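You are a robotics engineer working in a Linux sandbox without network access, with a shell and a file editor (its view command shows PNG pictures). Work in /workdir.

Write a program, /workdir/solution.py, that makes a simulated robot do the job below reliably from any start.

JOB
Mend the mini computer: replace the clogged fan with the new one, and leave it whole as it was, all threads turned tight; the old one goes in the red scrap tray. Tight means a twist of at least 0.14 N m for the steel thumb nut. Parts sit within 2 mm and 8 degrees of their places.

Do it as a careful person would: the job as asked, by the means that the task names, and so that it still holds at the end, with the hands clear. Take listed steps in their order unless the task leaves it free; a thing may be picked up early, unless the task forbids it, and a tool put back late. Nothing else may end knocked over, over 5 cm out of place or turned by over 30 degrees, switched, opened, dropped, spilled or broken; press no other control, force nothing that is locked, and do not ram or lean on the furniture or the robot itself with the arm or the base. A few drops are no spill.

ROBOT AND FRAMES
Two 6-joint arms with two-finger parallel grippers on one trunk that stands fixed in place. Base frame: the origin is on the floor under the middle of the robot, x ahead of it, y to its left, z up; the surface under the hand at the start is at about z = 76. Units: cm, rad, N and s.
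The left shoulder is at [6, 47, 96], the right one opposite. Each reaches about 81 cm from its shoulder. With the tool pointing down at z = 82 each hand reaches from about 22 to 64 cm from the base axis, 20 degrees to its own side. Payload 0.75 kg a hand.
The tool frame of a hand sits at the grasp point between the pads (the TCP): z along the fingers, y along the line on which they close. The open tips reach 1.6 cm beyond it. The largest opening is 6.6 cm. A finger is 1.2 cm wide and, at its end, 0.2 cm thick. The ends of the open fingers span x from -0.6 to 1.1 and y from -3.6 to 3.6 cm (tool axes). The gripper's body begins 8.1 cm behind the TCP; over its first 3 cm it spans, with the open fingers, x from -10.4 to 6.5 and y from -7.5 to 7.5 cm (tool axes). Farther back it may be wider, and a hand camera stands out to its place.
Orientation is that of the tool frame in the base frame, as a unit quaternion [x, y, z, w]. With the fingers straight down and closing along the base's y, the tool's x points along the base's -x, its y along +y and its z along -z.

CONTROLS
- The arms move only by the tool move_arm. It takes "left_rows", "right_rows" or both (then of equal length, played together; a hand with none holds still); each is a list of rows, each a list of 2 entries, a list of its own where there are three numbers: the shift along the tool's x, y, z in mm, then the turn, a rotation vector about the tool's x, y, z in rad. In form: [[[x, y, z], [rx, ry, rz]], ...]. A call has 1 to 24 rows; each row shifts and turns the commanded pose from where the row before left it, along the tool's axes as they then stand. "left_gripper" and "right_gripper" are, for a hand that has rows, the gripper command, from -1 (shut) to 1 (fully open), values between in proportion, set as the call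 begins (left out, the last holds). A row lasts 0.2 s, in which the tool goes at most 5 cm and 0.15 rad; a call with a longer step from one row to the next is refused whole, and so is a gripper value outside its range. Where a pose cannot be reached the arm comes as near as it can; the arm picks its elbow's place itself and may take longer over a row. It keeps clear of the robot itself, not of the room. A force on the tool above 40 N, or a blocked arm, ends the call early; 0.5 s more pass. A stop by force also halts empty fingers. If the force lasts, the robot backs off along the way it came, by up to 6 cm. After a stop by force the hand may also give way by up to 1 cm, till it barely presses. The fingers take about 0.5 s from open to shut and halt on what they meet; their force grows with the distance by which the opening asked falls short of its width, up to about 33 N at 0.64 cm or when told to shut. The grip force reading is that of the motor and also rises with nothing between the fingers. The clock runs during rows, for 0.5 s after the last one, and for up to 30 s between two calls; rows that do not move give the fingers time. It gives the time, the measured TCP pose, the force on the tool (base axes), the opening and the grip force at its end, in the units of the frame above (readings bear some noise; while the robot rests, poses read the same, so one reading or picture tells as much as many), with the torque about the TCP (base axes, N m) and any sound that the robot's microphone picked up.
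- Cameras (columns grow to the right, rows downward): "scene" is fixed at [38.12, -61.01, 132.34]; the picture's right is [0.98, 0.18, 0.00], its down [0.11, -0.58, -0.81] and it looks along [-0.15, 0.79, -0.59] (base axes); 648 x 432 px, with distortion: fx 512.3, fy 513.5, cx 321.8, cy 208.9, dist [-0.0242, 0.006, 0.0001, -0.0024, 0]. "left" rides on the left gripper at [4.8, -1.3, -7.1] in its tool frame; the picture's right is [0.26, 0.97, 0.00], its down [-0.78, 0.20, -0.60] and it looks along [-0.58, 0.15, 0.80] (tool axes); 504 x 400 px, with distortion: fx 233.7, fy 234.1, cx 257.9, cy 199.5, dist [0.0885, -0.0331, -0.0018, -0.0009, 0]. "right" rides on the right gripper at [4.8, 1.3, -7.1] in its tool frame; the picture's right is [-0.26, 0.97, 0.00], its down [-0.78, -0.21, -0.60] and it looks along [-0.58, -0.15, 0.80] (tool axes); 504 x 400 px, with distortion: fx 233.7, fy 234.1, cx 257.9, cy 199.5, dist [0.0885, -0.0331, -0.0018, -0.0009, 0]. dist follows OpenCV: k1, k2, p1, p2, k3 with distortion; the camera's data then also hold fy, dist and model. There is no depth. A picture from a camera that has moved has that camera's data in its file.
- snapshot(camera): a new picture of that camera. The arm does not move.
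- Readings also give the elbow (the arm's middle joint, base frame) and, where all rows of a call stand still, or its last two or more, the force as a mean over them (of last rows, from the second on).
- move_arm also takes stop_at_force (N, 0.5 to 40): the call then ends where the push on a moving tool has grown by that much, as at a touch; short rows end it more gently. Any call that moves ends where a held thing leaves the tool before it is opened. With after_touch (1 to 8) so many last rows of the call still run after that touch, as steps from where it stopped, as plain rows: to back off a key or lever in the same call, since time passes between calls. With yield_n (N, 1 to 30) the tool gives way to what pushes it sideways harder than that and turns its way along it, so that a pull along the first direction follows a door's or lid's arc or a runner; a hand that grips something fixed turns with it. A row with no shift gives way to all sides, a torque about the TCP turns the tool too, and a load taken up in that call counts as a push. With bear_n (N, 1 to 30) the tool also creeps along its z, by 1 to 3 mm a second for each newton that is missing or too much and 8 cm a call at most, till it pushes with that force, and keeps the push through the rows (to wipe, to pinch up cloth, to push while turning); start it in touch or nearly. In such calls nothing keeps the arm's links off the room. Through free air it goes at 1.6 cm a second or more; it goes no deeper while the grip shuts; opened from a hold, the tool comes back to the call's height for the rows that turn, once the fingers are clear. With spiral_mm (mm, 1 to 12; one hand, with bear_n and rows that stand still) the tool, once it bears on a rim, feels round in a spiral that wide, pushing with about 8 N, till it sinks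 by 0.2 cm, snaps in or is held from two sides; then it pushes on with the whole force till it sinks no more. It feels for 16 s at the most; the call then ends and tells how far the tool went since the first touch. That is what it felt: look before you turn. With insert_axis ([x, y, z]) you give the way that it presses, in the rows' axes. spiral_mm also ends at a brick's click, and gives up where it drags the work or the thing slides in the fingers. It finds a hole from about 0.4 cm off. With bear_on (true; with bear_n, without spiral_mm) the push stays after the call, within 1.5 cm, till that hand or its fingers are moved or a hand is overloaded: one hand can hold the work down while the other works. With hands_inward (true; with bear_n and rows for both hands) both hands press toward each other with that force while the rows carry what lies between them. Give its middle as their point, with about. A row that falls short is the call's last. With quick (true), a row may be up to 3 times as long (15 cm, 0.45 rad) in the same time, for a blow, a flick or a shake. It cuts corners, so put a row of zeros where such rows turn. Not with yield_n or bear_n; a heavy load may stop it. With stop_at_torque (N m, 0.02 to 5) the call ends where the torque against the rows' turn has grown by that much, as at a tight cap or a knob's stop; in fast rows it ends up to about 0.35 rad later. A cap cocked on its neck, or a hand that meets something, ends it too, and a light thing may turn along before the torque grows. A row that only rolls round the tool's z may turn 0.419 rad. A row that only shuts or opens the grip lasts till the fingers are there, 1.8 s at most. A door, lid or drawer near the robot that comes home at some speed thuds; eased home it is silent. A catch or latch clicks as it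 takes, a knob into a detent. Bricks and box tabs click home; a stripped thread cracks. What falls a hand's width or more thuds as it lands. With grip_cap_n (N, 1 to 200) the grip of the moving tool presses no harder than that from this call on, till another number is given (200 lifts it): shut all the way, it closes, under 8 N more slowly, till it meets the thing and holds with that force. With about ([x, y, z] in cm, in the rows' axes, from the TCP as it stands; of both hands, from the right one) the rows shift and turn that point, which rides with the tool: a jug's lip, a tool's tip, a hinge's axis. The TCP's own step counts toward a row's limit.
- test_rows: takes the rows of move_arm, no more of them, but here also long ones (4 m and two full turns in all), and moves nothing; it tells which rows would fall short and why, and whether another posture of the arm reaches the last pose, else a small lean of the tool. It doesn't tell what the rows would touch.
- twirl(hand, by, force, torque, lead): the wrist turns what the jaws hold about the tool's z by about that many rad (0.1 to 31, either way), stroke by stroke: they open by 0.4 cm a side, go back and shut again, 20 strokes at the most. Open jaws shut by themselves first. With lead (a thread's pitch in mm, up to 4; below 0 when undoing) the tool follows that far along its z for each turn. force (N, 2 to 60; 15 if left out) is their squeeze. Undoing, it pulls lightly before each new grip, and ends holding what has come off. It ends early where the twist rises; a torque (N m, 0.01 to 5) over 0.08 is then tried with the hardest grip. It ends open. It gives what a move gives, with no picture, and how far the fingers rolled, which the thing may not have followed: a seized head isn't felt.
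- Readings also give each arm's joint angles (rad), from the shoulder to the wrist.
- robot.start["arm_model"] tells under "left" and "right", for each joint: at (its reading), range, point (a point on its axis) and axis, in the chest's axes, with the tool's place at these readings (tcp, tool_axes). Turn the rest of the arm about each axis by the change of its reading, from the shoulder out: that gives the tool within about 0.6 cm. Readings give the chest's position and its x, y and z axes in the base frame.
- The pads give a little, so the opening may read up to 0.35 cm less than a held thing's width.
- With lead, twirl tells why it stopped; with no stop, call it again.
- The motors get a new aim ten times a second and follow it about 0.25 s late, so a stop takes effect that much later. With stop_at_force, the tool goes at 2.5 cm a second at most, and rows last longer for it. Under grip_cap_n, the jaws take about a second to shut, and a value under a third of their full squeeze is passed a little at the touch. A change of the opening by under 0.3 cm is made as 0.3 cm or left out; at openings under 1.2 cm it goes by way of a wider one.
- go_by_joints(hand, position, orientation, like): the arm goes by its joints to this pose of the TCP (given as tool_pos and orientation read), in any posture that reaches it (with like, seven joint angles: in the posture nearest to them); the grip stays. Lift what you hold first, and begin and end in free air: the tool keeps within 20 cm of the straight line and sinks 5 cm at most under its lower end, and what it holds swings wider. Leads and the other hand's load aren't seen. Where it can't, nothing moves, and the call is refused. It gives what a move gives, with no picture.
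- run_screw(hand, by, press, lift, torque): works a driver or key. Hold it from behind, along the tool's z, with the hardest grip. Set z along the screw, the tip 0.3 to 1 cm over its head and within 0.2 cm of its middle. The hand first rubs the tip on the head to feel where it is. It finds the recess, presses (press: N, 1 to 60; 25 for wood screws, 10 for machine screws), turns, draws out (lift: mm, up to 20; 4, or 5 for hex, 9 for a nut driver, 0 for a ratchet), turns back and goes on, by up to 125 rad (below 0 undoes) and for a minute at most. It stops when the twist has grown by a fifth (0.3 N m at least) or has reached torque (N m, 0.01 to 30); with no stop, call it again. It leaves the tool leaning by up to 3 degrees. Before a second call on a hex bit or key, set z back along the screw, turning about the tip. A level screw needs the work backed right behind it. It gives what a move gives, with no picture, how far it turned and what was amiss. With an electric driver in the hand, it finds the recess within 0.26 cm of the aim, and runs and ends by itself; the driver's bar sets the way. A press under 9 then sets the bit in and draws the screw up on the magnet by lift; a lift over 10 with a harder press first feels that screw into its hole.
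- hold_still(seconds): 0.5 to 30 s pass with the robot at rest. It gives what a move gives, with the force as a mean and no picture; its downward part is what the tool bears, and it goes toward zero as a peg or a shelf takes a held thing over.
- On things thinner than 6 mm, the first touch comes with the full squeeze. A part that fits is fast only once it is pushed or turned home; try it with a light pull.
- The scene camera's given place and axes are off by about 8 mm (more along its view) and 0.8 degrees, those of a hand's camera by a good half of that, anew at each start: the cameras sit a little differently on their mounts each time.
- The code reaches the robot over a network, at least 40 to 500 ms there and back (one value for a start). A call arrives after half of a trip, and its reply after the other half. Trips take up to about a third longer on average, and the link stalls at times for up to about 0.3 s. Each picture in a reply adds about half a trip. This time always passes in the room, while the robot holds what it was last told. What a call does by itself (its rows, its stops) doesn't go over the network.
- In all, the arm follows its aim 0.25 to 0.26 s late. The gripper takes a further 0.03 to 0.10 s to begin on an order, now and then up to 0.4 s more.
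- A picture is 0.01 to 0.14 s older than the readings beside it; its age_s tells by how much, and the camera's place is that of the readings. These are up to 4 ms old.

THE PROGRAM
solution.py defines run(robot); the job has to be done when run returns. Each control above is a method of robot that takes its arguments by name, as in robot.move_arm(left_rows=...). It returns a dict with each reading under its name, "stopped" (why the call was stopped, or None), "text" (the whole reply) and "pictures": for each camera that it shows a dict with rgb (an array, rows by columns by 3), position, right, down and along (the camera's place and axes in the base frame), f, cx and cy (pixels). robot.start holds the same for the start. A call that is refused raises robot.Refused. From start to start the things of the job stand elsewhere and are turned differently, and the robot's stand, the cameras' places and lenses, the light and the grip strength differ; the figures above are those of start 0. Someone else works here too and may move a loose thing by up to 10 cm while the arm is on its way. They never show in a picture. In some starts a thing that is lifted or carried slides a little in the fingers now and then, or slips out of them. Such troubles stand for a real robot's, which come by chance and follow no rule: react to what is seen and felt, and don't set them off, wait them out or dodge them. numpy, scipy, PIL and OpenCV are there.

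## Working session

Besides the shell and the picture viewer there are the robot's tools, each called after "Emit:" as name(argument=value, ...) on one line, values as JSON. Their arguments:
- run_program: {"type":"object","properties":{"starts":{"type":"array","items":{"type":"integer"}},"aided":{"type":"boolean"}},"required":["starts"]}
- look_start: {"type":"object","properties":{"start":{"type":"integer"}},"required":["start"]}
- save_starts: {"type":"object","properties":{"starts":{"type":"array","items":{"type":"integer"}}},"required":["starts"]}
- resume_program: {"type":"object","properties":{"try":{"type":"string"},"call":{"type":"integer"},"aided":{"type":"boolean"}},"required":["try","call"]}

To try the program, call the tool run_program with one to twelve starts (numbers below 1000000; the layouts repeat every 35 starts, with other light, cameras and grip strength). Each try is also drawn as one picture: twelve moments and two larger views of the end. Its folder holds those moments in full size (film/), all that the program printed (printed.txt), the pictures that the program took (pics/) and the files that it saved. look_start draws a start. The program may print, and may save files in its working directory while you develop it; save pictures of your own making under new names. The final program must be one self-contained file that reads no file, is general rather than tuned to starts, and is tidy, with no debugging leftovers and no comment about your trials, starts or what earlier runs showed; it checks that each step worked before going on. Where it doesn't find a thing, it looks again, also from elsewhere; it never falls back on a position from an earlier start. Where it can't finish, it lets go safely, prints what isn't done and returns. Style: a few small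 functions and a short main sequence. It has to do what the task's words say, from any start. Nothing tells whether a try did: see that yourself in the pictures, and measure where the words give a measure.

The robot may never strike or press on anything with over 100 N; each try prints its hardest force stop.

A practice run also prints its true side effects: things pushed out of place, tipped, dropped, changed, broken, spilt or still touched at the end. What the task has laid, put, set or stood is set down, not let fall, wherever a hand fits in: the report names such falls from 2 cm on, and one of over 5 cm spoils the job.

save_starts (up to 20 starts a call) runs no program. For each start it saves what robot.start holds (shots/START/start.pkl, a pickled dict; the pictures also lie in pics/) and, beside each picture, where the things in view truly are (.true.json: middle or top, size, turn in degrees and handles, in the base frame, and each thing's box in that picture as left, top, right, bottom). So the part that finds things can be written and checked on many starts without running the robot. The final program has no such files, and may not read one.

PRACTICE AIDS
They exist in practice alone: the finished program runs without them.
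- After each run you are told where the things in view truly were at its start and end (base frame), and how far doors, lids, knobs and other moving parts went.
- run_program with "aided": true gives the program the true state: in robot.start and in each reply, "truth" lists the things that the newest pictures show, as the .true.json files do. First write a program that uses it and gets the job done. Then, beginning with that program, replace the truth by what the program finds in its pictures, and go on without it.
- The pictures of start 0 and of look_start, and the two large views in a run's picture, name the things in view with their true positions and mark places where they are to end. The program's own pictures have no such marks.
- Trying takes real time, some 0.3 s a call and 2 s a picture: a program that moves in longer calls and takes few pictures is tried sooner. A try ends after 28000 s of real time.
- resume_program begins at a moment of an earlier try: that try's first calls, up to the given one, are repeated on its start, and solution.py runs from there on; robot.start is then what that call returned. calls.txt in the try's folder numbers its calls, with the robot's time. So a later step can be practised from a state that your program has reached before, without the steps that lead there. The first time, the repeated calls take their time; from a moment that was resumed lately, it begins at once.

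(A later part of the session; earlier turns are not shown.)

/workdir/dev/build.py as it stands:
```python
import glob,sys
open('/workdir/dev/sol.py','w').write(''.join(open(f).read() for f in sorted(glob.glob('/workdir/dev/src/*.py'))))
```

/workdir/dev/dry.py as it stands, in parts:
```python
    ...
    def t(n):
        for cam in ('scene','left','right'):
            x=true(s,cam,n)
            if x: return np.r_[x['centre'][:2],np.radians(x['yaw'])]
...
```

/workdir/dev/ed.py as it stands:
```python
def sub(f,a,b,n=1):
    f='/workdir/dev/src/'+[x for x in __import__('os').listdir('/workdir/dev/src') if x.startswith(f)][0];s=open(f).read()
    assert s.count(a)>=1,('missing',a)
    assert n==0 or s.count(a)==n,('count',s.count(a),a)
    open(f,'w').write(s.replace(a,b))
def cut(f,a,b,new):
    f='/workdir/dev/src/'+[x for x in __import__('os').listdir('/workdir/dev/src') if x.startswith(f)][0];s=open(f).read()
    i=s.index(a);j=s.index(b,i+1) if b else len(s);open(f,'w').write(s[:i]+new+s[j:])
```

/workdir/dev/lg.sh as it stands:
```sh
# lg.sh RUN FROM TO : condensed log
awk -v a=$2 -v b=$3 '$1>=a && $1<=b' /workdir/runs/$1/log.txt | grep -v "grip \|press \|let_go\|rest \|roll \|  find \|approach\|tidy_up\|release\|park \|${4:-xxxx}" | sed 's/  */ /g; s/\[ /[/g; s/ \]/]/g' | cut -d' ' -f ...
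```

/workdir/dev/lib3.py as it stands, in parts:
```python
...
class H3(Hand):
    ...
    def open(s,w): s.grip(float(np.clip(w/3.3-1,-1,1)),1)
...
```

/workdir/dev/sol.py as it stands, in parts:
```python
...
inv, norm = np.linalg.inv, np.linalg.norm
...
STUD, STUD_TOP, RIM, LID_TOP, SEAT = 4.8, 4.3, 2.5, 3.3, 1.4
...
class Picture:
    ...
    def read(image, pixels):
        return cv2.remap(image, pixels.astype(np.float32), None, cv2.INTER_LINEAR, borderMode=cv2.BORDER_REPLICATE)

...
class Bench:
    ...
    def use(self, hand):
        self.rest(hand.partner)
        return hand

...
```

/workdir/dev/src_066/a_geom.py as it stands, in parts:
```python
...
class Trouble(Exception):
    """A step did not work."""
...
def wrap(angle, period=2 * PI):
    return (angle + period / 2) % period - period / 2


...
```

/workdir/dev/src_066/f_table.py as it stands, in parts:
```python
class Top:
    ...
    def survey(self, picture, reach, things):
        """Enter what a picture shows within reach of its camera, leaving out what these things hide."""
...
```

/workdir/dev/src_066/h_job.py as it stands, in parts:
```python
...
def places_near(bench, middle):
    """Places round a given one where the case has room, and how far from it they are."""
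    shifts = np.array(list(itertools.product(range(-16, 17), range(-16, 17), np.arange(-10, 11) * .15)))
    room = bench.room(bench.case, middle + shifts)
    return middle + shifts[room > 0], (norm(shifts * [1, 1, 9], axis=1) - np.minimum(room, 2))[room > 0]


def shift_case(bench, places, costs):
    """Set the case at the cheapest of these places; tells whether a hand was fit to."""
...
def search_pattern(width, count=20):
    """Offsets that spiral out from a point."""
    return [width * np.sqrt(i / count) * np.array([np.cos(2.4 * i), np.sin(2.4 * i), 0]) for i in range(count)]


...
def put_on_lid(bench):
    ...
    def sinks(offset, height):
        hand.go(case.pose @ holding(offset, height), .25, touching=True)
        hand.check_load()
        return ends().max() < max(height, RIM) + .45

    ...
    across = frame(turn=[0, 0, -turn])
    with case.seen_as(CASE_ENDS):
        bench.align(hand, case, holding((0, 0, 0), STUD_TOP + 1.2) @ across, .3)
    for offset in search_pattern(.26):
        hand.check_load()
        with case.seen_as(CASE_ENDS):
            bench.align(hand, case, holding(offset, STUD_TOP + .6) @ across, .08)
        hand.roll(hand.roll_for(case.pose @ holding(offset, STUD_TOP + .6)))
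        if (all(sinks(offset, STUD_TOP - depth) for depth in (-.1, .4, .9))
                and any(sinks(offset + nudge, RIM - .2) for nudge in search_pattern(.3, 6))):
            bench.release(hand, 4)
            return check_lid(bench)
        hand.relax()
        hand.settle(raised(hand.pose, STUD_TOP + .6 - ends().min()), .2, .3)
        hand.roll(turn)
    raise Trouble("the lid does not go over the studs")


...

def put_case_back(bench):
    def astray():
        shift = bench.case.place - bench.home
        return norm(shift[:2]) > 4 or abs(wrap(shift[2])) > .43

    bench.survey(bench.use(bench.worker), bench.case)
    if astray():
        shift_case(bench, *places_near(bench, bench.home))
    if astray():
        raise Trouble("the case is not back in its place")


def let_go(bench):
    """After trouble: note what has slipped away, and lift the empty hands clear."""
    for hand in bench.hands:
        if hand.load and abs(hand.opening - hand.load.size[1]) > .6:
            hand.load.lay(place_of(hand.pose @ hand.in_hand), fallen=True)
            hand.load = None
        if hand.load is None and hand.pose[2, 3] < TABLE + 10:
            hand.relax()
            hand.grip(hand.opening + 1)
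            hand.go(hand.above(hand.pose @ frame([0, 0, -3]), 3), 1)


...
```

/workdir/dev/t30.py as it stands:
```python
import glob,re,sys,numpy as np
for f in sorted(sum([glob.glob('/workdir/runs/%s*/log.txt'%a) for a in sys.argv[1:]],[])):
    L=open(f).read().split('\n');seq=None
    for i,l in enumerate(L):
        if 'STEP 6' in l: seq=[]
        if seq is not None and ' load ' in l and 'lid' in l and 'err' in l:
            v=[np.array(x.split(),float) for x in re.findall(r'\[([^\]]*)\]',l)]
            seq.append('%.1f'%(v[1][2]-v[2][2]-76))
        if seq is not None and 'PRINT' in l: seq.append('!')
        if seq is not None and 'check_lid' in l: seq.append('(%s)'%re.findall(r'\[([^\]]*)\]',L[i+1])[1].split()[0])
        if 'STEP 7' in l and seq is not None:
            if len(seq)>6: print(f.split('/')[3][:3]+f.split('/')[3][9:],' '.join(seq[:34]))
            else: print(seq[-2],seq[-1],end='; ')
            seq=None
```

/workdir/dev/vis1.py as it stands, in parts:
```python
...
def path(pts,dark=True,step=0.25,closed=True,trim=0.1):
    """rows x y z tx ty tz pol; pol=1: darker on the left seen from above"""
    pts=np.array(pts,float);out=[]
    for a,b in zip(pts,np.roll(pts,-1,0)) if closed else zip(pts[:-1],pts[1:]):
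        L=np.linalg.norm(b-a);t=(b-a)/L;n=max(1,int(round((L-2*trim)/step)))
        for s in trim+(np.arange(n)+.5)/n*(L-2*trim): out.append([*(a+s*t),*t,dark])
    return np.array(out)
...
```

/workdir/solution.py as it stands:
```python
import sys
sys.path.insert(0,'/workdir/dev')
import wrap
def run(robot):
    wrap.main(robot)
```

```bash
cd /workdir/dev; cat > /tmp/e.py <<'EOF'
import sys; sys.path.insert(0,'/workdir/dev')
from ed import *
sub('h','''        if (all(sinks(offset, STUD_TOP - depth) for depth in (-.1, .4, .9))
                and any(sinks(offset + nudge, RIM - .2) for nudge in search_pattern(.3, 6))):
''','''        if all(sinks(offset, height) for height in (STUD_TOP + .1, STUD_TOP - .4, STUD_TOP - .9, RIM - .2)):
''')
cut('h','def put_case_back(','def let_go(','''def put_case_back(bench):
    def astray(distance, angle):
        shift = bench.case.place - bench.home
        return norm(shift[:2]) > distance or abs(wrap(shift[2])) > angle

    bench.survey(bench.use(bench.worker), bench.case)
    if astray(3, .4):
        shift_case(bench, *places_near(bench, bench.home))
    if astray(4, .45):
        raise Trouble("the case is not back in its place")


''')
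EOF
python /tmp/e.py; python build.py; sed -i "s/if seq is not None and 'check_lid' in l: seq.append(\(.*\))$/if seq is not None and 'check_lid' in l and L[i+1].count('[')>1: seq.append(\1)/" t30.py; python t30.py 067 | tail -3; sh lg.sh 067_start106 645 652
```

```text
067106 5.6 4.2 3.8 3.4 3.3 3.3 3.3 3.3 3.3 3.3 4.4 4.5 4.2 4.2 4.4 4.3 4.0 3.4 3.3 3.3 3.3 3.3 3.3 3.3 4.0 4.5 4.2 4.2 3.7 4.6 4.2 4.2 3.9 4.6
3.4 2.6; 2.5 (2.44); 06797 5.3 4.4 4.2 4.2 4.8 4.5 4.2 4.2 4.8 4.4 4.2 4.2 4.8 4.6 4.2 3.8 2.6 (2.48)
2.5 (2.5); 2.5 (2.5); 645 load left lid s 0.79 n 201 [0.46 0. 1.71] at [44.35 14.15 79.57] tilt 0.2 err [-0.25 0.05 -0.13] -1.8 tilt 0
647 load left lid s 0.78 n 201 [0.46 0. 1.7] at [44.34 14.17 78.51] tilt 0.5 err [-0.26 0.07 -0.09] -0.9 tilt 1
650 check_lid 
651 look left lid True s 0.86 n 249 [44.41 14.24 -0.07] [2.45 -0. -0.] err [-0.19 0.14 -0.15] -1.2 tilt 0 tool [-0.83 -0.06 6
651 === STEP 7 screw_on_nut
651 put_on_nut nut
651 bring_case_near 
651 take_upright nut
651 take left nut [0.11 0.11 1.76]
```

```bash
cd /workdir/dev; wc sol.py; grep -n -i "trial\|debug\|todo\|earlier\|open(\|pickle\|import \|truth\|imwrite\|print(" sol.py; grep -n "#" sol.py | cut -c1-150; awk 'length>150' sol.py | wc -l; python - <<'EOF'
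import ast,collections,re
src=open('/workdir/dev/sol.py').read();t=ast.parse(src)
names=[n.name for n in ast.walk(t) if isinstance(n,(ast.FunctionDef,ast.ClassDef))]+[x.id for n in t.body if isinstance(n,ast.Assign) for tt in n.targets for x in ast.walk(tt) if isinstance(x,ast.Name)]
print('unused:',[n for n in names if len(re.findall(r'\b%s\b'%n,src))<2])
EOF
timeout 550 python dry.py 3 bad 2>&1 | tail -12 | cut -c1-260
```

```text
 1623 10036 81346 sol.py
5:import contextlib
6:import itertools
8:import cv2
9:import numpy as np
10:from scipy.spatial.transform import Rotation
1591:            print(f"{step.__name__.replace('_', ' ')}: {trouble}")
1620:        print("Not done:", ", ".join(step[0].__name__.replace("_", " ") for step in steps))
20:# ---------------------------------------------------------------- geometry
70:# ---------------------------------------------------------------- edge models
71:# A row is a point, its tangent (the inside lies to the left), the contrast from outside to inside
72:# (weights of red, green, blue and of brightness either way) and the direction from which the edge shows.
202:# ---------------------------------------------------------------- pictures
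340:# ---------------------------------------------------------------- arms
692:# ---------------------------------------------------------------- finding and moving things
974:# ---------------------------------------------------------------- the job
1
unused: ['run']
13 l l:nut(50,19) l:nut(50,13) l:lid(40,27) GAP10 pull0.5/0.6 l:old fan(40,-6) r:old fan(37,-18) {('scrap_old_fan', 'trunk'): 1}
14 l l:case(41,3) l:nut(31,6) l:nut(32,0) l:case(41,3) l:lid(42,21) GAP10 pull-0.2/0.6 l:old fan(37,-6) r:old fan(35,-15) l:case(42,2) !put case back: the case is not back in its place l:case(43,-1) 
15 l l:nut(45,12) l:nut(45,18) l:lid(35,20) GAP10 pull0.5/0.6 l:old fan(40,-4) r:old fan(36,-14) l:new fan(51,23) {('fit_new_fan', 'left', 'iron'): (-0.5)}
22 l l:nut(46,16) l:nut(46,22) l:lid(35,22) GAP11 pull0.5/0.6 l:old fan(37,-7) {('scrap_old_fan', 'trunk'): 1}
26 l l:nut(47,20) l:nut(33,3) l:lid(36,28) GAP10 pull0.5/0.6 l:old fan(34,-4) r:old fan(35,-19) l:new fan(45,10) {('scrap_old_fan', 'trunk'): 1}
```

```bash
cd /workdir/dev; python build.py; cp /workdir/dev/sol.py /workdir/solution.py; wc -l /workdir/solution.py; python -c "import ast;ast.parse(open('/workdir/solution.py').read())"; sed -n 1,120p /workdir/solution.py
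```

```text
1623 /workdir/solution.py
"""Replace the clogged fan of a mini computer, with two soft arms guided by their hand cameras.

Lengths are in cm, angles in rad. A pose is a 4 x 4 matrix; a place is (x, y, yaw) on the table.
"""
import contextlib
import itertools

import cv2
import numpy as np
from scipy.spatial.transform import Rotation

TABLE = 76.0
PI = np.pi


class Trouble(Exception):
    """A step did not work."""


# ---------------------------------------------------------------- geometry

def frame(shift=(0, 0, 0), turn=(0, 0, 0)):
    pose = np.eye(4)
    pose[:3, :3], pose[:3, 3] = cv2.Rodrigues(np.array(turn, float))[0], shift
    return pose


def from_axes(origin, *axes):
    return frame(origin, Rotation.from_matrix(np.transpose(axes)).as_rotvec())


def turn_of(pose):
    return Rotation.from_matrix(pose[:3, :3]).as_rotvec()


def on_table(place, height=0.0, *lean):
    pose = frame([place[0], place[1], TABLE + height], [0, 0, place[2]])
    return pose @ frame(turn=[*lean, 0]) if lean else pose


def place_of(pose):
    return np.array([pose[0, 3], pose[1, 3], np.arctan2(pose[1, 0], pose[0, 0])])


def raised(pose, by):
    return frame([0, 0, by]) @ pose


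def apply(pose, points):
    return np.asarray(points) @ pose[:3, :3].T + pose[:3, 3]


def between(start, end, share):
    turn = frame(turn=share * turn_of(end @ inv(start))) @ frame(turn=turn_of(start))
    return frame(start[:3, 3] + share * (end[:3, 3] - start[:3, 3])) @ turn


def gap(start, end):
    """Distance and angle between two poses."""
    return np.array([norm(end[:3, 3] - start[:3, 3]), norm(turn_of(inv(start) @ end))])


def wrap(angle, period=2 * PI):
    return (angle + period / 2) % period - period / 2


inv, norm = np.linalg.inv, np.linalg.norm


# ---------------------------------------------------------------- edge models
# A row is a point, its tangent (the inside lies to the left), the contrast from outside to inside
# (weights of red, green, blue and of brightness either way) and the direction from which the edge shows.

DARK, LIGHT, ANY = (-.33, -.33, -.33, 0), (.33, .33, .33, 0), (0, 0, 0, 1)
GREY, RED, BLACK, HOLE = (-.7, 0, .7, .7), (1, -.6, -.4, 0), (.3, -1.4, .5, 0), (.4, -.33, -1, .5)
FRONT, BACK = 1, -1


def line(start, end, contrast, side=0, spacing=.3):
    start, way = np.array(start, float), np.subtract(end, start)
    count, tangent = max(1, round(norm(way) / spacing)), way / norm(way)
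    return np.array([[*(start + way * (i + 1) / (count + 1)), *tangent, *contrast, *(side * np.cross(tangent, [0, 0, 1]))]
                     for i in range(count)])


def outline(corners, z, *look, **spacing):
    return np.vstack([line([*a, z], [*b, z], *look, **spacing) for a, b in zip(corners, np.roll(corners, -1, 0))])


def box(half_x, half_y, z, *look, **spacing):
    return outline([(-half_x, -half_y), (half_x, -half_y), (half_x, half_y), (-half_x, half_y)], z, *look, **spacing)


def ring(radius, z, contrast, side=0, count=20):
    return np.array([[radius * cos, radius * sin, z, -sin, cos, 0, *contrast, side * cos, side * sin, 0]
                     for angle in np.arange(count) * 2 * PI / count for cos, sin in [(np.cos(angle), np.sin(angle))]])


def moved(edges, pose):
    return np.c_[apply(pose, edges[:, :3]), edges[:, 3:6] @ pose[:3, :3].T, edges[:, 6:10], edges[:, 10:] @ pose[:3, :3].T]


STUD, STUD_TOP, RIM, LID_TOP, SEAT = 4.8, 4.3, 2.5, 3.3, 1.4
GUIDE = np.vstack([line([2.2, 2.25, 1.7], [-2.2, 2.25, 1.7], LIGHT, FRONT, .2), line([-2, 2.11, 1.7], [2, 2.11, 1.7], LIGHT, BACK, .2)])
LID_FACE = np.vstack([box(6.1, 2.9, .8, GREY, BACK), box(6.1, 2.9, .8, ANY, FRONT)]
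                     + [moved(box(.105, 1.9, .8, DARK, spacing=.5), frame([x, 0, 0])) for x in np.arange(-3.5, 4) * .604])
LID = np.vstack([LID_FACE, box(6.1, 2.9, 0, GREY, FRONT)])
LID_SKIN = np.array(list(itertools.product((-5, -4, -3, 3, 4, 5), (-1.8, -.9, .9, 1.8), [.8])))
VENTS = np.array(list(itertools.product((-2.1, 2.1), (-1.8, 1.8), [LID_TOP])))
BLADES, HUB = np.vstack([ring(1.1, .9, ANY, 0, 11), ring(1.5, .9, ANY, 0, 13)])[:, :3], ring(.4, 1, ANY, 0, 7)[:, :3]
SHUT_CASE = np.vstack([moved(LID_FACE, frame([0, 0, RIM])), box(6.1, 2.9, 0, GREY, FRONT)])
WALLS = np.vstack([box(6.1, 2.9, RIM, GREY, BACK), box(6.1, 2.9, 0, GREY, FRONT), box(5.83, 2.65, RIM, DARK, BACK), box(5.83, 2.65, RIM, ANY, FRONT)])
NEW_FAN = np.vstack([box(2, 2, 1, BLACK, BACK), box(2, 2, 0, BLACK, FRONT), ring(.66, 1.02, LIGHT)])
OLD_FACE = np.vstack([box(2, 2, 1, ANY, FRONT), ring(1.87, 1, DARK), ring(.81, .96, LIGHT)])
OLD_FAN = np.vstack([OLD_FACE, box(2, 2, 1, GREY, BACK), box(2, 2, 0, GREY, FRONT)])
CLOGGED_CASE = np.vstack([WALLS, moved(np.vstack([OLD_FACE, box(2, 2, 1, ANY, BACK)]), frame([0, 0, SEAT]))])
EMPTY_CASE = np.vstack([WALLS, GUIDE, moved(GUIDE, frame(turn=[0, 0, PI]))])
CASE_ENDS = WALLS[np.abs(WALLS[:, 0]) > 3.5]
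NUT = np.vstack([ring(1.05, 1.3, GREY, BACK, 32), ring(1.05, 1.3, ANY, FRONT, 32), ring(1.05, .45, ANY, FRONT, 32), ring(.265, 1.3, ANY, 0, 10)])
NUT_RIMS = np.vstack([ring(1.05, 1.3, GREY, 0, 63), ring(1.05, .45, GREY, 0, 63), ring(.62, 0, GREY, 0, 37),
```

Emit:
run_program(starts=[109,110,111,112,113,114,115,116,117,118,119,120], aided=false)

```text
start 109: the program ran to its end; ended at 1129 s after 733 calls; force stops 0; side effects: none; picture: runs/068_start109/film.png
truly, at the start (base frame, cm): mini computer case middle [40.5, 13.7, 78.1], turned -92.0 degrees; vented lid middle [40.5, 13.7, 78.9], turned -92.0 degrees; new fan middle [32.5, 1.0, 76.5], turned 70.0 degrees; steel thumb nut middle [40.7, 18.5, 80.0], turned -92.0 degrees; steel thumb nut middle [40.4, 8.9, 80.0], turned -92.0 degrees; clogged fan middle [40.5, 13.7, 77.9], turned -92.0 degrees; red scrap tray top [35.1, -15.8, 76.4], turned -61.0 degrees; red scrap tray middle [35.1, -15.8, 77.1], turned -61.0 degrees; empty white reel middle [48.5, -14.5, 77.2], turned -70.0 degrees; kitchen scale tare button middle [57.4, -7.5, 77.9], slid to -0.0 (shut 0.0, open 0.2); mug middle [58.0, -22.0, 80.7], turned -120.0 degrees; kitchen scale middle [66.0, -2.0, 76.9], turned -90.0 degrees; lid middle [72.0, -23.0, 97.0], turned -70.0 degrees; soldering iron middle [61.1, 29.4, 79.9], turned -90.0 degrees; water bottle middle [72.0, -23.0, 86.6], turned -70.0 degrees
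truly, at the end (base frame, cm): mini computer case middle [41.2, 13.3, 78.1], turned -83.0 degrees; vented lid middle [41.2, 13.4, 78.9], turned -82.0 degrees; new fan middle [41.2, 13.3, 77.9], turned -173.0 degrees; steel thumb nut middle [40.6, 18.1, 80.0], turned -101.0 degrees; steel thumb nut middle [41.9, 8.6, 80.0], turned -95.0 degrees; clogged fan middle [35.1, -15.6, 76.9], turned 89.0 degrees; red scrap tray top [35.1, -15.8, 76.4], turned -61.0 degrees; red scrap tray middle [35.1, -15.8, 77.1], turned -61.0 degrees; empty white reel middle [48.5, -14.5, 77.2], turned -70.0 degrees; mug middle [58.0, -22.0, 80.7], turned -120.0 degrees
truly, parts that move: kitchen scale tare button slides from 0 (shut) to 2 (open) mm: -0 at the start, -0 to -0 on the way, -0 at the end; top desk drawer slides from 0 (shut) to 360 (open) mm: 0 at the start, 0 to 0 on the way, 0 at the end; spray head slides from 0 (shut) to 5 (open) mm: -0 at the start, -0 to -0 on the way, -0 at the end; soldering switch slides from 0 (shut) to 12 (open) mm: 0 at the start, 0 to 0 on the way, 0 at the end; middle desk drawer slides from 0 (shut) to 360 (open) mm: 0 at the start, 0 to 0 on the way, 0 at the end

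start 110: the program ran to its end; ended at 1357 s after 707 calls; force stops 0; side effects: none; picture: runs/068_start110/film.png
truly, at the start (base frame, cm): mini computer case middle [36.5, 3.7, 78.1], turned -152.0 degrees; vented lid middle [36.5, 3.7, 78.9], turned -152.0 degrees; new fan middle [45.1, -9.9, 76.5], turned 38.0 degrees; steel thumb nut middle [40.7, 6.0, 80.0], turned -152.0 degrees; steel thumb nut middle [32.2, 1.5, 80.0], turned -152.0 degrees; clogged fan middle [36.5, 3.7, 77.9], turned -152.0 degrees; red scrap tray top [32.6, -9.5, 76.4], turned 100.0 degrees; soldering iron middle [61.1, 19.4, 79.9], turned -90.0 degrees; soldering iron rest middle [61.0, 21.0, 78.3], turned -90.0 degrees; green practice board middle [54.5, 31.5, 77.4], turned -90.0 degrees; steel board holder middle [54.5, 31.5, 76.7], turned -90.0 degrees; red scrap tray middle [32.6, -9.5, 77.1], turned 100.0 degrees; empty white reel middle [48.5, -24.5, 77.2], turned -70.0 degrees; soldering iron lead middle [72.3, 6.6, 76.6]; kitchen scale tare button middle [57.4, -17.5, 77.9], slid to -0.0 (shut 0.0, open 0.2); white battery charger middle [67.0, 36.5, 77.7], turned -88.0 degrees
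truly, at the end (base frame, cm): mini computer case middle [35.4, 5.7, 78.1], turned -148.0 degrees; vented lid middle [35.4, 5.6, 78.9], turned -148.0 degrees; new fan middle [35.4, 5.7, 77.9], turned -148.0 degrees; steel thumb nut middle [39.5, 8.2, 80.0], turned -153.0 degrees; steel thumb nut middle [31.3, 3.1, 80.0], turned -153.0 degrees; clogged fan middle [32.6, -9.7, 76.9], turned -170.0 degrees; red scrap tray top [32.6, -9.6, 76.4], turned 100.0 degrees; empty white reel middle [48.5, -24.5, 77.2], turned -70.0 degrees; red scrap tray middle [32.6, -9.6, 77.1], turned 100.0 degrees; green practice board middle [54.5, 31.5, 77.4], turned -90.0 degrees; steel board holder middle [54.5, 31.5, 76.7], turned -90.0 degrees; mug middle [58.0, -32.0, 80.7], turned -120.0 degrees; kitchen scale tare button middle [57.4, -17.5, 77.9], slid to -0.0 (shut 0.0, open 0.2); top desk drawer middle [43.5, -16.9, 61.8], slid to 0.0 (shut 0.0, open 36.0); soldering iron rest middle [61.0, 21.0, 78.3], turned -90.0 degrees; soldering iron middle [61.1, 19.4, 79.9], turned -90.0 degrees
truly, parts that move: kitchen scale tare button slides from 0 (shut) to 2 (open) mm: -0 at the start, -0 to -0 on the way, -0 at the end; top desk drawer slides from 0 (shut) to 360 (open) mm: 0 at the start, 0 to 0 on the way, 0 at the end; spray head slides from 0 (shut) to 5 (open) mm: -0 at the start, -0 to -0 on the way, -0 at the end; soldering switch slides from 0 (shut) to 12 (open) mm: 0 at the start, 0 to 0 on the way, 0 at the end

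start 111: the program ran to its end; ended at 1267 s after 825 calls; force stops 0; side effects: none; picture: runs/068_start111/film.png
truly, at the start (base frame, cm): mini computer case middle [46.0, 2.4, 78.1], turned -107.0 degrees; vented lid middle [46.0, 2.4, 78.9], turned -107.0 degrees; new fan middle [37.5, -8.3, 76.5], turned 103.0 degrees; steel thumb nut middle [47.4, 7.0, 80.0], turned -107.0 degrees; steel thumb nut middle [44.6, -2.2, 80.0], turned -107.0 degrees; clogged fan middle [46.0, 2.4, 77.9], turned -107.0 degrees; red scrap tray top [36.1, -20.5, 76.4], turned 12.0 degrees; red scrap tray middle [36.1, -20.5, 77.1], turned 12.0 degrees; empty white reel middle [48.5, -24.5, 77.2], turned -70.0 degrees; kitchen scale tare button middle [57.4, -17.5, 77.9], slid to -0.0 (shut 0.0, open 0.2); mug middle [58.0, -32.0, 80.7], turned -120.0 degrees
truly, at the end (base frame, cm): mini computer case middle [45.7, 5.6, 78.1], turned -114.0 degrees; vented lid middle [45.7, 5.7, 78.9], turned -114.0 degrees; new fan middle [45.7, 5.6, 77.9], turned 156.0 degrees; steel thumb nut middle [47.6, 10.0, 80.0], turned -47.0 degrees; steel thumb nut middle [43.7, 1.2, 80.0], turned -122.0 degrees; clogged fan middle [36.1, -20.5, 76.9], turned -3.0 degrees; red scrap tray top [36.1, -20.5, 76.4], turned 12.0 degrees; red scrap tray middle [36.1, -20.5, 77.1], turned 12.0 degrees; empty white reel middle [48.5, -24.5, 77.2], turned -70.0 degrees; steel board holder middle [54.5, 31.5, 76.7], turned -90.0 degrees; mug middle [58.0, -32.0, 80.7], turned -120.0 degrees; kitchen scale tare button middle [57.4, -17.5, 77.9], slid to -0.0 (shut 0.0, open 0.2); top desk drawer middle [43.5, -16.9, 61.8], slid to 0.0 (shut 0.0, open 36.0)
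truly, parts that move: kitchen scale tare button slides from 0 (shut) to 2 (open) mm: -0 at the start, -0 to -0 on the way, -0 at the end; top desk drawer slides from 0 (shut) to 360 (open) mm: 0 at the start, 0 to 0 on the way, 0 at the end; spray head slides from 0 (shut) to 5 (open) mm: -0 at the start, -0 to -0 on the way, -0 at the end; middle desk drawer slides from 0 (shut) to 360 (open) mm: 0 at the start, 0 to 0 on the way, 0 at the end
put on lid: stopped in row 5 (left hand): the held thing left the tool; the commanded pose is now the measured one

start 112: the program ran to its end; ended at 1389 s after 832 calls; force stops 0; side effects: none; picture: runs/068_start112/film.png
truly, at the start (base frame, cm): mini computer case middle [37.9, -5.2, 78.1], turned -82.0 degrees; vented lid middle [37.9, -5.2, 78.9], turned -82.0 degrees; new fan middle [49.6, 12.5, 76.5], turned -59.0 degrees; steel thumb nut middle [37.2, -0.4, 80.0], turned -82.0 degrees; steel thumb nut middle [38.5, -10.0, 80.0], turned -82.0 degrees; clogged fan middle [37.9, -5.2, 77.9], turned -82.0 degrees; red scrap tray top [52.5, -3.3, 76.4], turned -163.0 degrees; empty white reel middle [53.5, -19.5, 77.2], turned -70.0 degrees; red scrap tray middle [52.5, -3.3, 77.1], turned -163.0 degrees; kitchen scale tare button middle [62.4, -12.5, 77.9], slid to -0.0 (shut 0.0, open 0.2); mug middle [63.0, -27.0, 80.7], turned -120.0 degrees; soldering iron middle [66.1, 24.5, 79.9], turned -90.0 degrees; top desk drawer middle [48.5, -11.9, 61.8], slid to 0.0 (shut 0.0, open 36.0); green practice board middle [59.5, 36.5, 77.4], turned -90.0 degrees; steel board holder middle [59.5, 36.5, 76.7], turned -90.0 degrees; soldering iron rest middle [66.0, 26.0, 78.3], turned -90.0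 degrees
truly, at the end (base frame, cm): mini computer case middle [37.7, -5.1, 78.1], turned -83.0 degrees; vented lid middle [37.7, -5.1, 78.9], turned -82.0 degrees; new fan middle [37.7, -5.1, 77.9], turned 97.0 degrees; steel thumb nut middle [37.0, -0.3, 80.0], turned -122.0 degrees; steel thumb nut middle [38.3, -9.9, 80.0], turned -88.0 degrees; clogged fan middle [52.4, -3.1, 76.9], turned 92.0 degrees; red scrap tray top [52.5, -3.2, 76.4], turned -163.0 degrees; empty white reel middle [53.5, -19.5, 77.2], turned -70.0 degrees; mug middle [63.0, -27.0, 80.7], turned -120.0 degrees; red scrap tray middle [52.5, -3.2, 77.1], turned -163.0 degrees
truly, parts that move: kitchen scale tare button slides from 0 (shut) to 2 (open) mm: -0 at the start, -0 to -0 on the way, -0 at the end; top desk drawer slides from 0 (shut) to 360 (open) mm: 0 at the start, 0 to 0 on the way, 0 at the end

start 113: the program ran to its end; ended at 1621 s after 904 calls; force stops 0; side effects: none; picture: runs/068_start113/film.png
truly, at the start (base frame, cm): mini computer case middle [43.1, 5.6, 78.1], turned -116.0 degrees; vented lid middle [43.1, 5.6, 78.9], turned -116.0 degrees; new fan middle [46.4, -7.4, 76.5], turned 131.0 degrees; steel thumb nut middle [45.3, 9.9, 80.0], turned -116.0 degrees; steel thumb nut middle [41.0, 1.3, 80.0], turned -116.0 degrees; clogged fan middle [43.1, 5.6, 77.9], turned -116.0 degrees; red scrap tray top [46.9, -21.7, 76.4], turned -82.0 degrees; red scrap tray middle [46.9, -21.7, 77.1], turned -82.0 degrees; empty white reel middle [58.5, -14.5, 77.2], turned -70.0 degrees; mug middle [68.0, -22.0, 80.7], turned -120.0 degrees
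truly, at the end (base frame, cm): mini computer case middle [44.4, 5.4, 78.1], turned -110.0 degrees; vented lid middle [44.4, 5.5, 78.9], turned -110.0 degrees; new fan middle [44.4, 5.4, 77.9], turned 160.0 degrees; steel thumb nut middle [46.1, 9.9, 80.0], turned -14.0 degrees; steel thumb nut middle [42.8, 0.9, 80.0], turned -95.0 degrees; clogged fan middle [47.1, -21.6, 76.9], turned -97.0 degrees; red scrap tray top [46.9, -21.7, 76.4], turned -82.0 degrees; red scrap tray middle [46.9, -21.7, 77.1], turned -82.0 degrees; empty white reel middle [58.5, -14.5, 77.2], turned -70.0 degrees
truly, parts that move: kitchen scale tare button slides from 0 (shut) to 2 (open) mm: -0 at the start, -0 to -0 on the way, -0 at the end; top desk drawer slides from 0 (shut) to 360 (open) mm: 0 at the start, 0 to 0 on the way, 0 at the end; middle desk drawer slides from 0 (shut) to 360 (open) mm: 0 at the start, 0 to 0 on the way, 0 at the end; soldering switch slides from 0 (shut) to 12 (open) mm: 0 at the start, 0 to 0 on the way, 0 at the end
screw on nut: the nut is out of sight

start 114: the program ran to its end; ended at 1322 s after 719 calls; force stops 0; side effects: none; picture: runs/068_start114/film.png
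truly, at the start (base frame, cm): mini computer case middle [43.4, 16.3, 78.1], turned -22.0 degrees; vented lid middle [43.4, 16.3, 78.9], turned -22.0 degrees; new fan middle [35.3, -0.2, 76.5], turned 135.0 degrees; steel thumb nut middle [38.9, 18.1, 80.0], turned -22.0 degrees; steel thumb nut middle [47.8, 14.5, 80.0], turned -22.0 degrees; clogged fan middle [43.4, 16.3, 77.9], turned -22.0 degrees; red scrap tray top [37.7, -10.2, 76.4], turned -86.0 degrees; red scrap tray middle [37.7, -10.2, 77.1], turned -86.0 degrees; empty white reel middle [48.5, -4.5, 77.2], turned -70.0 degrees; kitchen scale tare button middle [57.4, 2.5, 77.9], slid to -0.0 (shut 0.0, open 0.2); mug middle [58.0, -12.0, 80.7], turned -120.0 degrees; soldering iron middle [61.1, 39.4, 79.9], turned -90.0 degrees; top desk drawer middle [43.5, 3.1, 61.8], slid to 0.0 (shut 0.0, open 36.0); kitchen scale middle [66.0, 8.0, 76.9], turned -90.0 degrees; lid middle [72.0, -13.0, 97.0], turned -70.0 degrees; soldering iron rest middle [61.0, 41.0, 78.3], turned -90.0 degrees
truly, at the end (base frame, cm): mini computer case middle [42.2, 15.3, 78.1], turned -14.0 degrees; vented lid middle [42.2, 15.4, 78.9], turned -14.0 degrees; new fan middle [42.2, 15.3, 77.9], turned 166.0 degrees; steel thumb nut middle [37.6, 16.4, 80.0], turned 37.0 degrees; steel thumb nut middle [46.9, 14.2, 80.0], turned 17.0 degrees; clogged fan middle [37.8, -10.0, 76.9], turned 49.0 degrees; red scrap tray top [37.7, -10.0, 76.4], turned -86.0 degrees; red scrap tray middle [37.7, -10.0, 77.1], turned -86.0 degrees; soldering iron middle [61.1, 39.4, 79.9], turned -90.0 degrees; steel board holder middle [54.5, 51.5, 76.7], turned -90.0 degrees; empty white reel middle [48.5, -4.5, 77.2], turned -70.0 degrees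; soldering iron rest middle [61.0, 41.0, 78.3], turned -90.0 degrees; mug middle [58.0, -12.0, 80.7], turned -120.0 degrees
truly, parts that move: kitchen scale tare button slides from 0 (shut) to 2 (open) mm: -0 at the start, -0 to -0 on the way, -0 at the end; top desk drawer slides from 0 (shut) to 360 (open) mm: 0 at the start, 0 to 0 on the way, 0 at the end; soldering switch slides from 0 (shut) to 12 (open) mm: 0 at the start, 0 to 0 on the way, 0 at the end; middle desk drawer slides from 0 (shut) to 360 (open) mm: 0 at the start, 0 to 0 on the way, 0 at the end

start 115: the program ran to its end; ended at 1644 s after 887 calls; force stops 0; side effects: none; picture: runs/068_start115/film.png
truly, at the start (base frame, cm): mini computer case middle [35.5, 6.9, 78.1], turned -57.0 degrees; vented lid middle [35.5, 6.9, 78.9], turned -57.0 degrees; new fan middle [39.0, -11.1, 76.5], turned 87.0 degrees; steel thumb nut middle [32.9, 10.9, 80.0], turned -57.0 degrees; steel thumb nut middle [38.1, 2.8, 80.0], turned -57.0 degrees; red scrap tray top [52.0, 6.1, 76.4], turned -76.0 degrees; empty white reel middle [53.5, -9.5, 77.2], turned -70.0 degrees; red scrap tray middle [52.0, 6.1, 77.1], turned -76.0 degrees; mug middle [63.0, -17.0, 80.7], turned -120.0 degrees; kitchen scale tare button middle [62.4, -2.5, 77.9], slid to -0.0 (shut 0.0, open 0.2); top desk drawer middle [48.5, -1.9, 61.8], slid to 0.0 (shut 0.0, open 36.0); soldering iron middle [66.1, 34.4, 79.9], turned -90.0 degrees; green practice board middle [59.5, 46.5, 77.4], turned -90.0 degrees; soldering iron rest middle [66.0, 36.0, 78.3], turned -90.0 degrees; steel board holder middle [59.5, 46.5, 76.7], turned -90.0 degrees; kitchen scale middle [71.0, 3.0, 76.9], turned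 -90.0 degrees
truly, at the end (base frame, cm): mini computer case middle [20.9, 7.8, 7.1], turned 111.0 degrees; clogged fan middle [51.9, 6.0, 76.9], turned 29.0 degrees; red scrap tray top [52.0, 6.0, 76.4], turned -76.0 degrees; empty white reel middle [53.5, -9.5, 77.2], turned -70.0 degrees; green practice board middle [59.5, 46.5, 77.4], turned -90.0 degrees; steel board holder middle [59.5, 46.5, 76.7], turned -90.0 degrees; red scrap tray middle [52.0, 6.0, 77.1], turned -76.0 degrees; soldering iron middle [66.1, 34.4, 79.9], turned -90.0 degrees; mug middle [63.0, -17.0, 80.7], turned -120.0 degrees
truly, parts that move: kitchen scale tare button slides from 0 (shut) to 2 (open) mm: -0 at the start, -0 to -0 on the way, -0 at the end; top desk drawer slides from 0 (shut) to 360 (open) mm: 0 at the start, 0 to 0 on the way, 0 at the end; middle desk drawer slides from 0 (shut) to 360 (open) mm: 0 at the start, 0 to 0 on the way, 0 at the end
screw on nut: the case is not where it was
screw on nut: the case is not where it was
screw on nut: the case is not where it was
screw on nut: the case is not where it was
screw on nut: the case is not where it was
screw on nut: the case is not where it was
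screw on nut: the case is not where it was
Not done: screw on nut, put case back

start 116: the program ran to its end; ended at 1379 s after 720 calls; force stops 0; side effects: none; picture: runs/068_start116/film.png
truly, at the start (base frame, cm): mini computer case middle [40.9, 7.1, 78.1], turned -105.0 degrees; vented lid middle [40.9, 7.1, 78.9], turned -105.0 degrees; new fan middle [30.5, 7.4, 76.5], turned 158.0 degrees; steel thumb nut middle [42.1, 11.7, 80.0], turned -105.0 degrees; steel thumb nut middle [39.7, 2.4, 80.0], turned -105.0 degrees; clogged fan middle [40.9, 7.1, 77.9], turned -105.0 degrees; red scrap tray top [38.2, -12.2, 76.4], turned -83.0 degrees; red scrap tray middle [38.2, -12.2, 77.1], turned -83.0 degrees; empty white reel middle [48.5, -4.5, 77.2], turned -70.0 degrees; soldering iron middle [61.1, 39.5, 79.9], turned -90.0 degrees; mug middle [58.0, -12.0, 80.7], turned -120.0 degrees; kitchen scale middle [66.0, 8.0, 76.9], turned -90.0 degrees; soldering iron rest middle [61.0, 41.0, 78.3], turned -90.0 degrees; lid middle [72.0, -13.0, 97.0], turned -70.0 degrees; soldering iron lead middle [72.3, 26.6, 76.6]; steel board holder middle [54.5, 51.5, 76.7], turned -90.0 degrees
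truly, at the end (base frame, cm): mini computer case middle [40.6, 7.6, 78.1], turned -85.0 degrees; vented lid middle [40.6, 7.6, 78.9], turned -85.0 degrees; new fan middle [40.6, 7.6, 77.9], turned 5.0 degrees; steel thumb nut middle [40.1, 12.4, 80.0], turned -64.0 degrees; steel thumb nut middle [41.0, 2.8, 80.0], turned -98.0 degrees; clogged fan middle [38.2, -12.1, 76.9], turned 172.0 degrees; red scrap tray top [38.2, -12.2, 76.4], turned -83.0 degrees; red scrap tray middle [38.2, -12.2, 77.1], turned -83.0 degrees; empty white reel middle [48.5, -4.5, 77.2], turned -70.0 degrees; mug middle [58.0, -12.0, 80.7], turned -120.0 degrees
truly, parts that move: kitchen scale tare button slides from 0 (shut) to 2 (open) mm: -0 at the start, -0 to -0 on the way, -0 at the end; top desk drawer slides from 0 (shut) to 360 (open) mm: 0 at the start, 0 to 0 on the way, 0 at the end; soldering switch slides from 0 (shut) to 12 (open) mm: 0 at the start, 0 to 0 on the way, 0 at the end; middle desk drawer slides from 0 (shut) to 360 (open) mm: 0 at the start, 0 to 0 on the way, 0 at the end

start 117: the program ran to its end; ended at 1271 s after 818 calls; force stops 0; side effects: none; picture: runs/068_start117/film.png
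truly, at the start (base frame, cm): mini computer case middle [51.3, 16.6, 78.1], turned -119.0 degrees; vented lid middle [51.3, 16.6, 78.9], turned -119.0 degrees; new fan middle [39.0, 3.9, 76.5], turned -173.0 degrees; steel thumb nut middle [53.7, 20.8, 80.0], turned -119.0 degrees; steel thumb nut middle [49.0, 12.4, 80.0], turned -119.0 degrees; clogged fan middle [51.3, 16.6, 77.9], turned -119.0 degrees; red scrap tray top [42.0, -5.2, 76.4], turned 99.0 degrees; red scrap tray middle [42.0, -5.2, 77.1], turned 99.0 degrees; empty white reel middle [53.5, 0.5, 77.2], turned -70.0 degrees; mug middle [63.0, -7.0, 80.7], turned -120.0 degrees; soldering iron middle [66.1, 44.4, 79.9], turned -90.0 degrees; kitchen scale tare button middle [62.4, 7.5, 77.9], slid to -0.0 (shut 0.0, open 0.2); soldering iron rest middle [66.0, 46.0, 78.3], turned -90.0 degrees; lid middle [77.0, -8.0, 97.0], turned -70.0 degrees; green practice board middle [59.5, 56.5, 77.4], turned -90.0 degrees; steel board holder middle [59.5, 56.5, 76.7], turned -90.0 degrees
truly, at the end (base frame, cm): mini computer case middle [49.0, 18.6, 78.1], turned -126.0 degrees; vented lid middle [49.0, 18.6, 78.9], turned -126.0 degrees; new fan middle [49.0, 18.6, 77.9], turned 54.0 degrees; steel thumb nut middle [51.8, 22.5, 80.0], turned -136.0 degrees; steel thumb nut middle [46.2, 14.7, 80.0], turned -13.0 degrees; clogged fan middle [42.1, -5.5, 76.9], turned -95.0 degrees; red scrap tray top [42.1, -5.3, 76.4], turned 99.0 degrees; red scrap tray middle [42.1, -5.3, 77.1], turned 99.0 degrees; soldering iron middle [66.1, 44.4, 79.9], turned -90.0 degrees
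truly, parts that move: kitchen scale tare button slides from 0 (shut) to 2 (open) mm: -0 at the start, -0 to -0 on the way, -0 at the end; top desk drawer slides from 0 (shut) to 360 (open) mm: 0 at the start, 0 to 0 on the way, 0 at the end; middle desk drawer slides from 0 (shut) to 360 (open) mm: 0 at the start, 0 to 0 on the way, 0 at the end
take off lid: stopped in row 7 (left hand): the held thing left the tool; the commanded pose is now the measured one
put on lid: the lid lies where no hand gets at it
put case back: the case is not back in its place

start 118: the program ran to its end; ended at 1155 s after 736 calls; force stops 0; side effects: none; picture: runs/068_start118/film.png
truly, at the start (base frame, cm): mini computer case middle [40.0, 13.0, 78.1], turned -133.0 degrees; vented lid middle [40.0, 13.0, 78.9], turned -133.0 degrees; new fan middle [34.6, 0.7, 76.5], turned -165.0 degrees; steel thumb nut middle [43.3, 16.5, 80.0], turned -133.0 degrees; steel thumb nut middle [36.7, 9.5, 80.0], turned -133.0 degrees; clogged fan middle [40.0, 13.0, 77.9], turned -133.0 degrees; red scrap tray top [37.1, -18.7, 76.4], turned -85.0 degrees; red scrap tray middle [37.1, -18.7, 77.1], turned -85.0 degrees; empty white reel middle [53.5, -9.5, 77.2], turned -70.0 degrees; mug middle [63.0, -17.0, 80.7], turned -120.0 degrees; kitchen scale tare button middle [62.4, -2.5, 77.9], slid to -0.0 (shut 0.0, open 0.2); top desk drawer middle [48.5, -1.9, 61.8], slid to 0.0 (shut 0.0, open 36.0); lid middle [77.0, -18.0, 97.0], turned -70.0 degrees
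truly, at the end (base frame, cm): mini computer case middle [38.2, 13.6, 78.1], turned -114.0 degrees; vented lid middle [38.3, 13.5, 78.9], turned -115.0 degrees; new fan middle [38.2, 13.6, 77.9], turned -24.0 degrees; steel thumb nut middle [40.2, 17.9, 80.0], turned -77.0 degrees; steel thumb nut middle [36.2, 9.2, 80.0], turned -116.0 degrees; clogged fan middle [37.3, -18.5, 76.9], turned -175.0 degrees; red scrap tray top [37.2, -18.6, 76.4], turned -85.0 degrees; red scrap tray middle [37.2, -18.6, 77.1], turned -85.0 degrees; green practice board middle [59.5, 46.5, 77.4], turned -90.0 degrees; empty white reel middle [53.5, -9.5, 77.2], turned -70.0 degrees; steel board holder middle [59.5, 46.5, 76.7], turned -90.0 degrees; soldering iron middle [66.1, 34.4, 79.9], turned -90.0 degrees; soldering iron rest middle [66.0, 36.0, 78.3], turned -90.0 degrees
truly, parts that move: kitchen scale tare button slides from 0 (shut) to 2 (open) mm: -0 at the start, -0 to -0 on the way, -0 at the end; top desk drawer slides from 0 (shut) to 360 (open) mm: 0 at the start, 0 to 0 on the way, 0 at the end; soldering switch slides from 0 (shut) to 12 (open) mm: 0 at the start, 0 to 0 on the way, 0 at the end

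start 119: the program ran to its end; ended at 1326 s after 808 calls; force stops 0; side effects: none; picture: runs/068_start119/film.png
truly, at the start (base frame, cm): mini computer case middle [43.2, -1.2, 78.1], turned -80.0 degrees; vented lid middle [43.2, -1.2, 78.9], turned -80.0 degrees; new fan middle [38.2, 12.3, 76.5], turned 32.0 degrees; steel thumb nut middle [42.4, 3.5, 80.0], turned -80.0 degrees; steel thumb nut middle [44.1, -6.0, 80.0], turned -80.0 degrees; red scrap tray top [35.0, -15.5, 76.4], turned 169.0 degrees; red scrap tray middle [35.0, -15.5, 77.1], turned 169.0 degrees; empty white reel middle [48.5, -14.5, 77.2], turned -70.0 degrees; mug middle [58.0, -22.0, 80.7], turned -120.0 degrees; kitchen scale tare button middle [57.4, -7.5, 77.9], slid to -0.0 (shut 0.0, open 0.2); lid middle [72.0, -23.0, 97.0], turned -70.0 degrees; soldering iron middle [61.1, 29.4, 79.9], turned -90.0 degrees; water bottle middle [72.0, -23.0, 86.6], turned -70.0 degrees; soldering iron rest middle [61.0, 31.0, 78.3], turned -90.0 degrees; kitchen scale middle [66.0, -2.0, 76.9], turned -90.0 degrees; green practice board middle [54.5, 41.5, 77.4], turned -90.0 degrees
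truly, at the end (base frame, cm): mini computer case middle [41.4, -2.1, 78.1], turned -79.0 degrees; vented lid middle [41.4, -2.1, 78.9], turned -78.0 degrees; new fan middle [41.4, -2.1, 77.9], turned 11.0 degrees; steel thumb nut middle [40.5, 2.6, 80.0], turned -88.0 degrees; steel thumb nut middle [42.4, -6.8, 80.0], turned 11.0 degrees; clogged fan middle [35.0, -15.6, 76.9], turned -161.0 degrees; red scrap tray top [35.0, -15.5, 76.4], turned 169.0 degrees; red scrap tray middle [35.0, -15.5, 77.1], turned 169.0 degrees; empty white reel middle [48.5, -14.5, 77.2], turned -70.0 degrees; mug middle [58.0, -22.0, 80.7], turned -120.0 degrees; kitchen scale tare button middle [57.4, -7.5, 77.9], slid to -0.0 (shut 0.0, open 0.2)
truly, parts that move: kitchen scale tare button slides from 0 (shut) to 2 (open) mm: -0 at the start, -0 to -0 on the way, -0 at the end; top desk drawer slides from 0 (shut) to 360 (open) mm: 0 at the start, 0 to 0 on the way, 0 at the end; spray head slides from 0 (shut) to 5 (open) mm: -0 at the start, -0 to -0 on the way, -0 at the end

start 120: the program ran to its end; ended at 1532 s after 916 calls; force stops 1, the hardest at 40 N; side effects: none; picture: runs/068_start120/film.png
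truly, at the start (base frame, cm): mini computer case middle [35.2, 5.2, 78.1], turned -151.0 degrees; vented lid middle [35.2, 5.2, 78.9], turned -151.0 degrees; new fan middle [48.5, -1.9, 76.5], turned -12.0 degrees; steel thumb nut middle [39.4, 7.5, 80.0], turned -151.0 degrees; steel thumb nut middle [31.0, 2.9, 80.0], turned -151.0 degrees; clogged fan middle [35.2, 5.2, 77.9], turned -151.0 degrees; red scrap tray top [36.0, -14.5, 76.4], turned 91.0 degrees; red scrap tray middle [36.0, -14.5, 77.1], turned 91.0 degrees; empty white reel middle [48.5, -14.5, 77.2], turned -70.0 degrees; mug middle [58.0, -22.0, 80.7], turned -120.0 degrees; kitchen scale tare button middle [57.4, -7.5, 77.9], slid to -0.0 (shut 0.0, open 0.2); soldering iron middle [61.1, 29.4, 79.9], turned -90.0 degrees; lid middle [72.0, -23.0, 97.0], turned -70.0 degrees; kitchen scale middle [66.0, -2.0, 76.9], turned -90.0 degrees; soldering iron rest middle [61.0, 31.0, 78.3], turned -90.0 degrees; green practice board middle [54.5, 41.5, 77.4], turned -90.0 degrees
truly, at the end (base frame, cm): mini computer case middle [35.1, 4.4, 78.1], turned -154.0 degrees; vented lid middle [35.0, 4.4, 78.9], turned -154.0 degrees; new fan middle [35.1, 4.4, 77.9], turned 26.0 degrees; steel thumb nut middle [39.4, 6.5, 80.0], turned -158.0 degrees; steel thumb nut middle [30.8, 2.2, 80.0], turned -141.0 degrees; clogged fan middle [36.2, -14.5, 76.9], turned -89.0 degrees; red scrap tray top [36.0, -14.5, 76.4], turned 91.0 degrees; red scrap tray middle [36.0, -14.5, 77.1], turned 91.0 degrees; empty white reel middle [48.5, -14.5, 77.2], turned -70.0 degrees; green practice board middle [54.5, 41.5, 77.4], turned -90.0 degrees; steel board holder middle [54.5, 41.5, 76.7], turned -90.0 degrees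; mug middle [58.0, -22.0, 80.7], turned -120.0 degrees; soldering iron middle [61.1, 29.4, 79.9], turned -90.0 degrees; soldering iron rest middle [61.0, 31.0, 78.3], turned -90.0 degrees; kitchen scale tare button middle [57.4, -7.5, 77.9], slid to -0.0 (shut 0.0, open 0.2)
truly, parts that move: kitchen scale tare button slides from 0 (shut) to 2 (open) mm: -0 at the start, -0 to -0 on the way, -0 at the end; top desk drawer slides from 0 (shut) to 360 (open) mm: 0 at the start, 0 to 0 on the way, 0 at the end
put on lid: stopped in row 5 (left hand): the held thing left the tool; the commanded pose is now the measured one
put on lid: stopped in row 14 (left hand): the force on the tool passed its limit at 40 N (the readings are from after the stop); the commanded pose is now the measured one
put on lid: the lid lies where no hand gets at it
```

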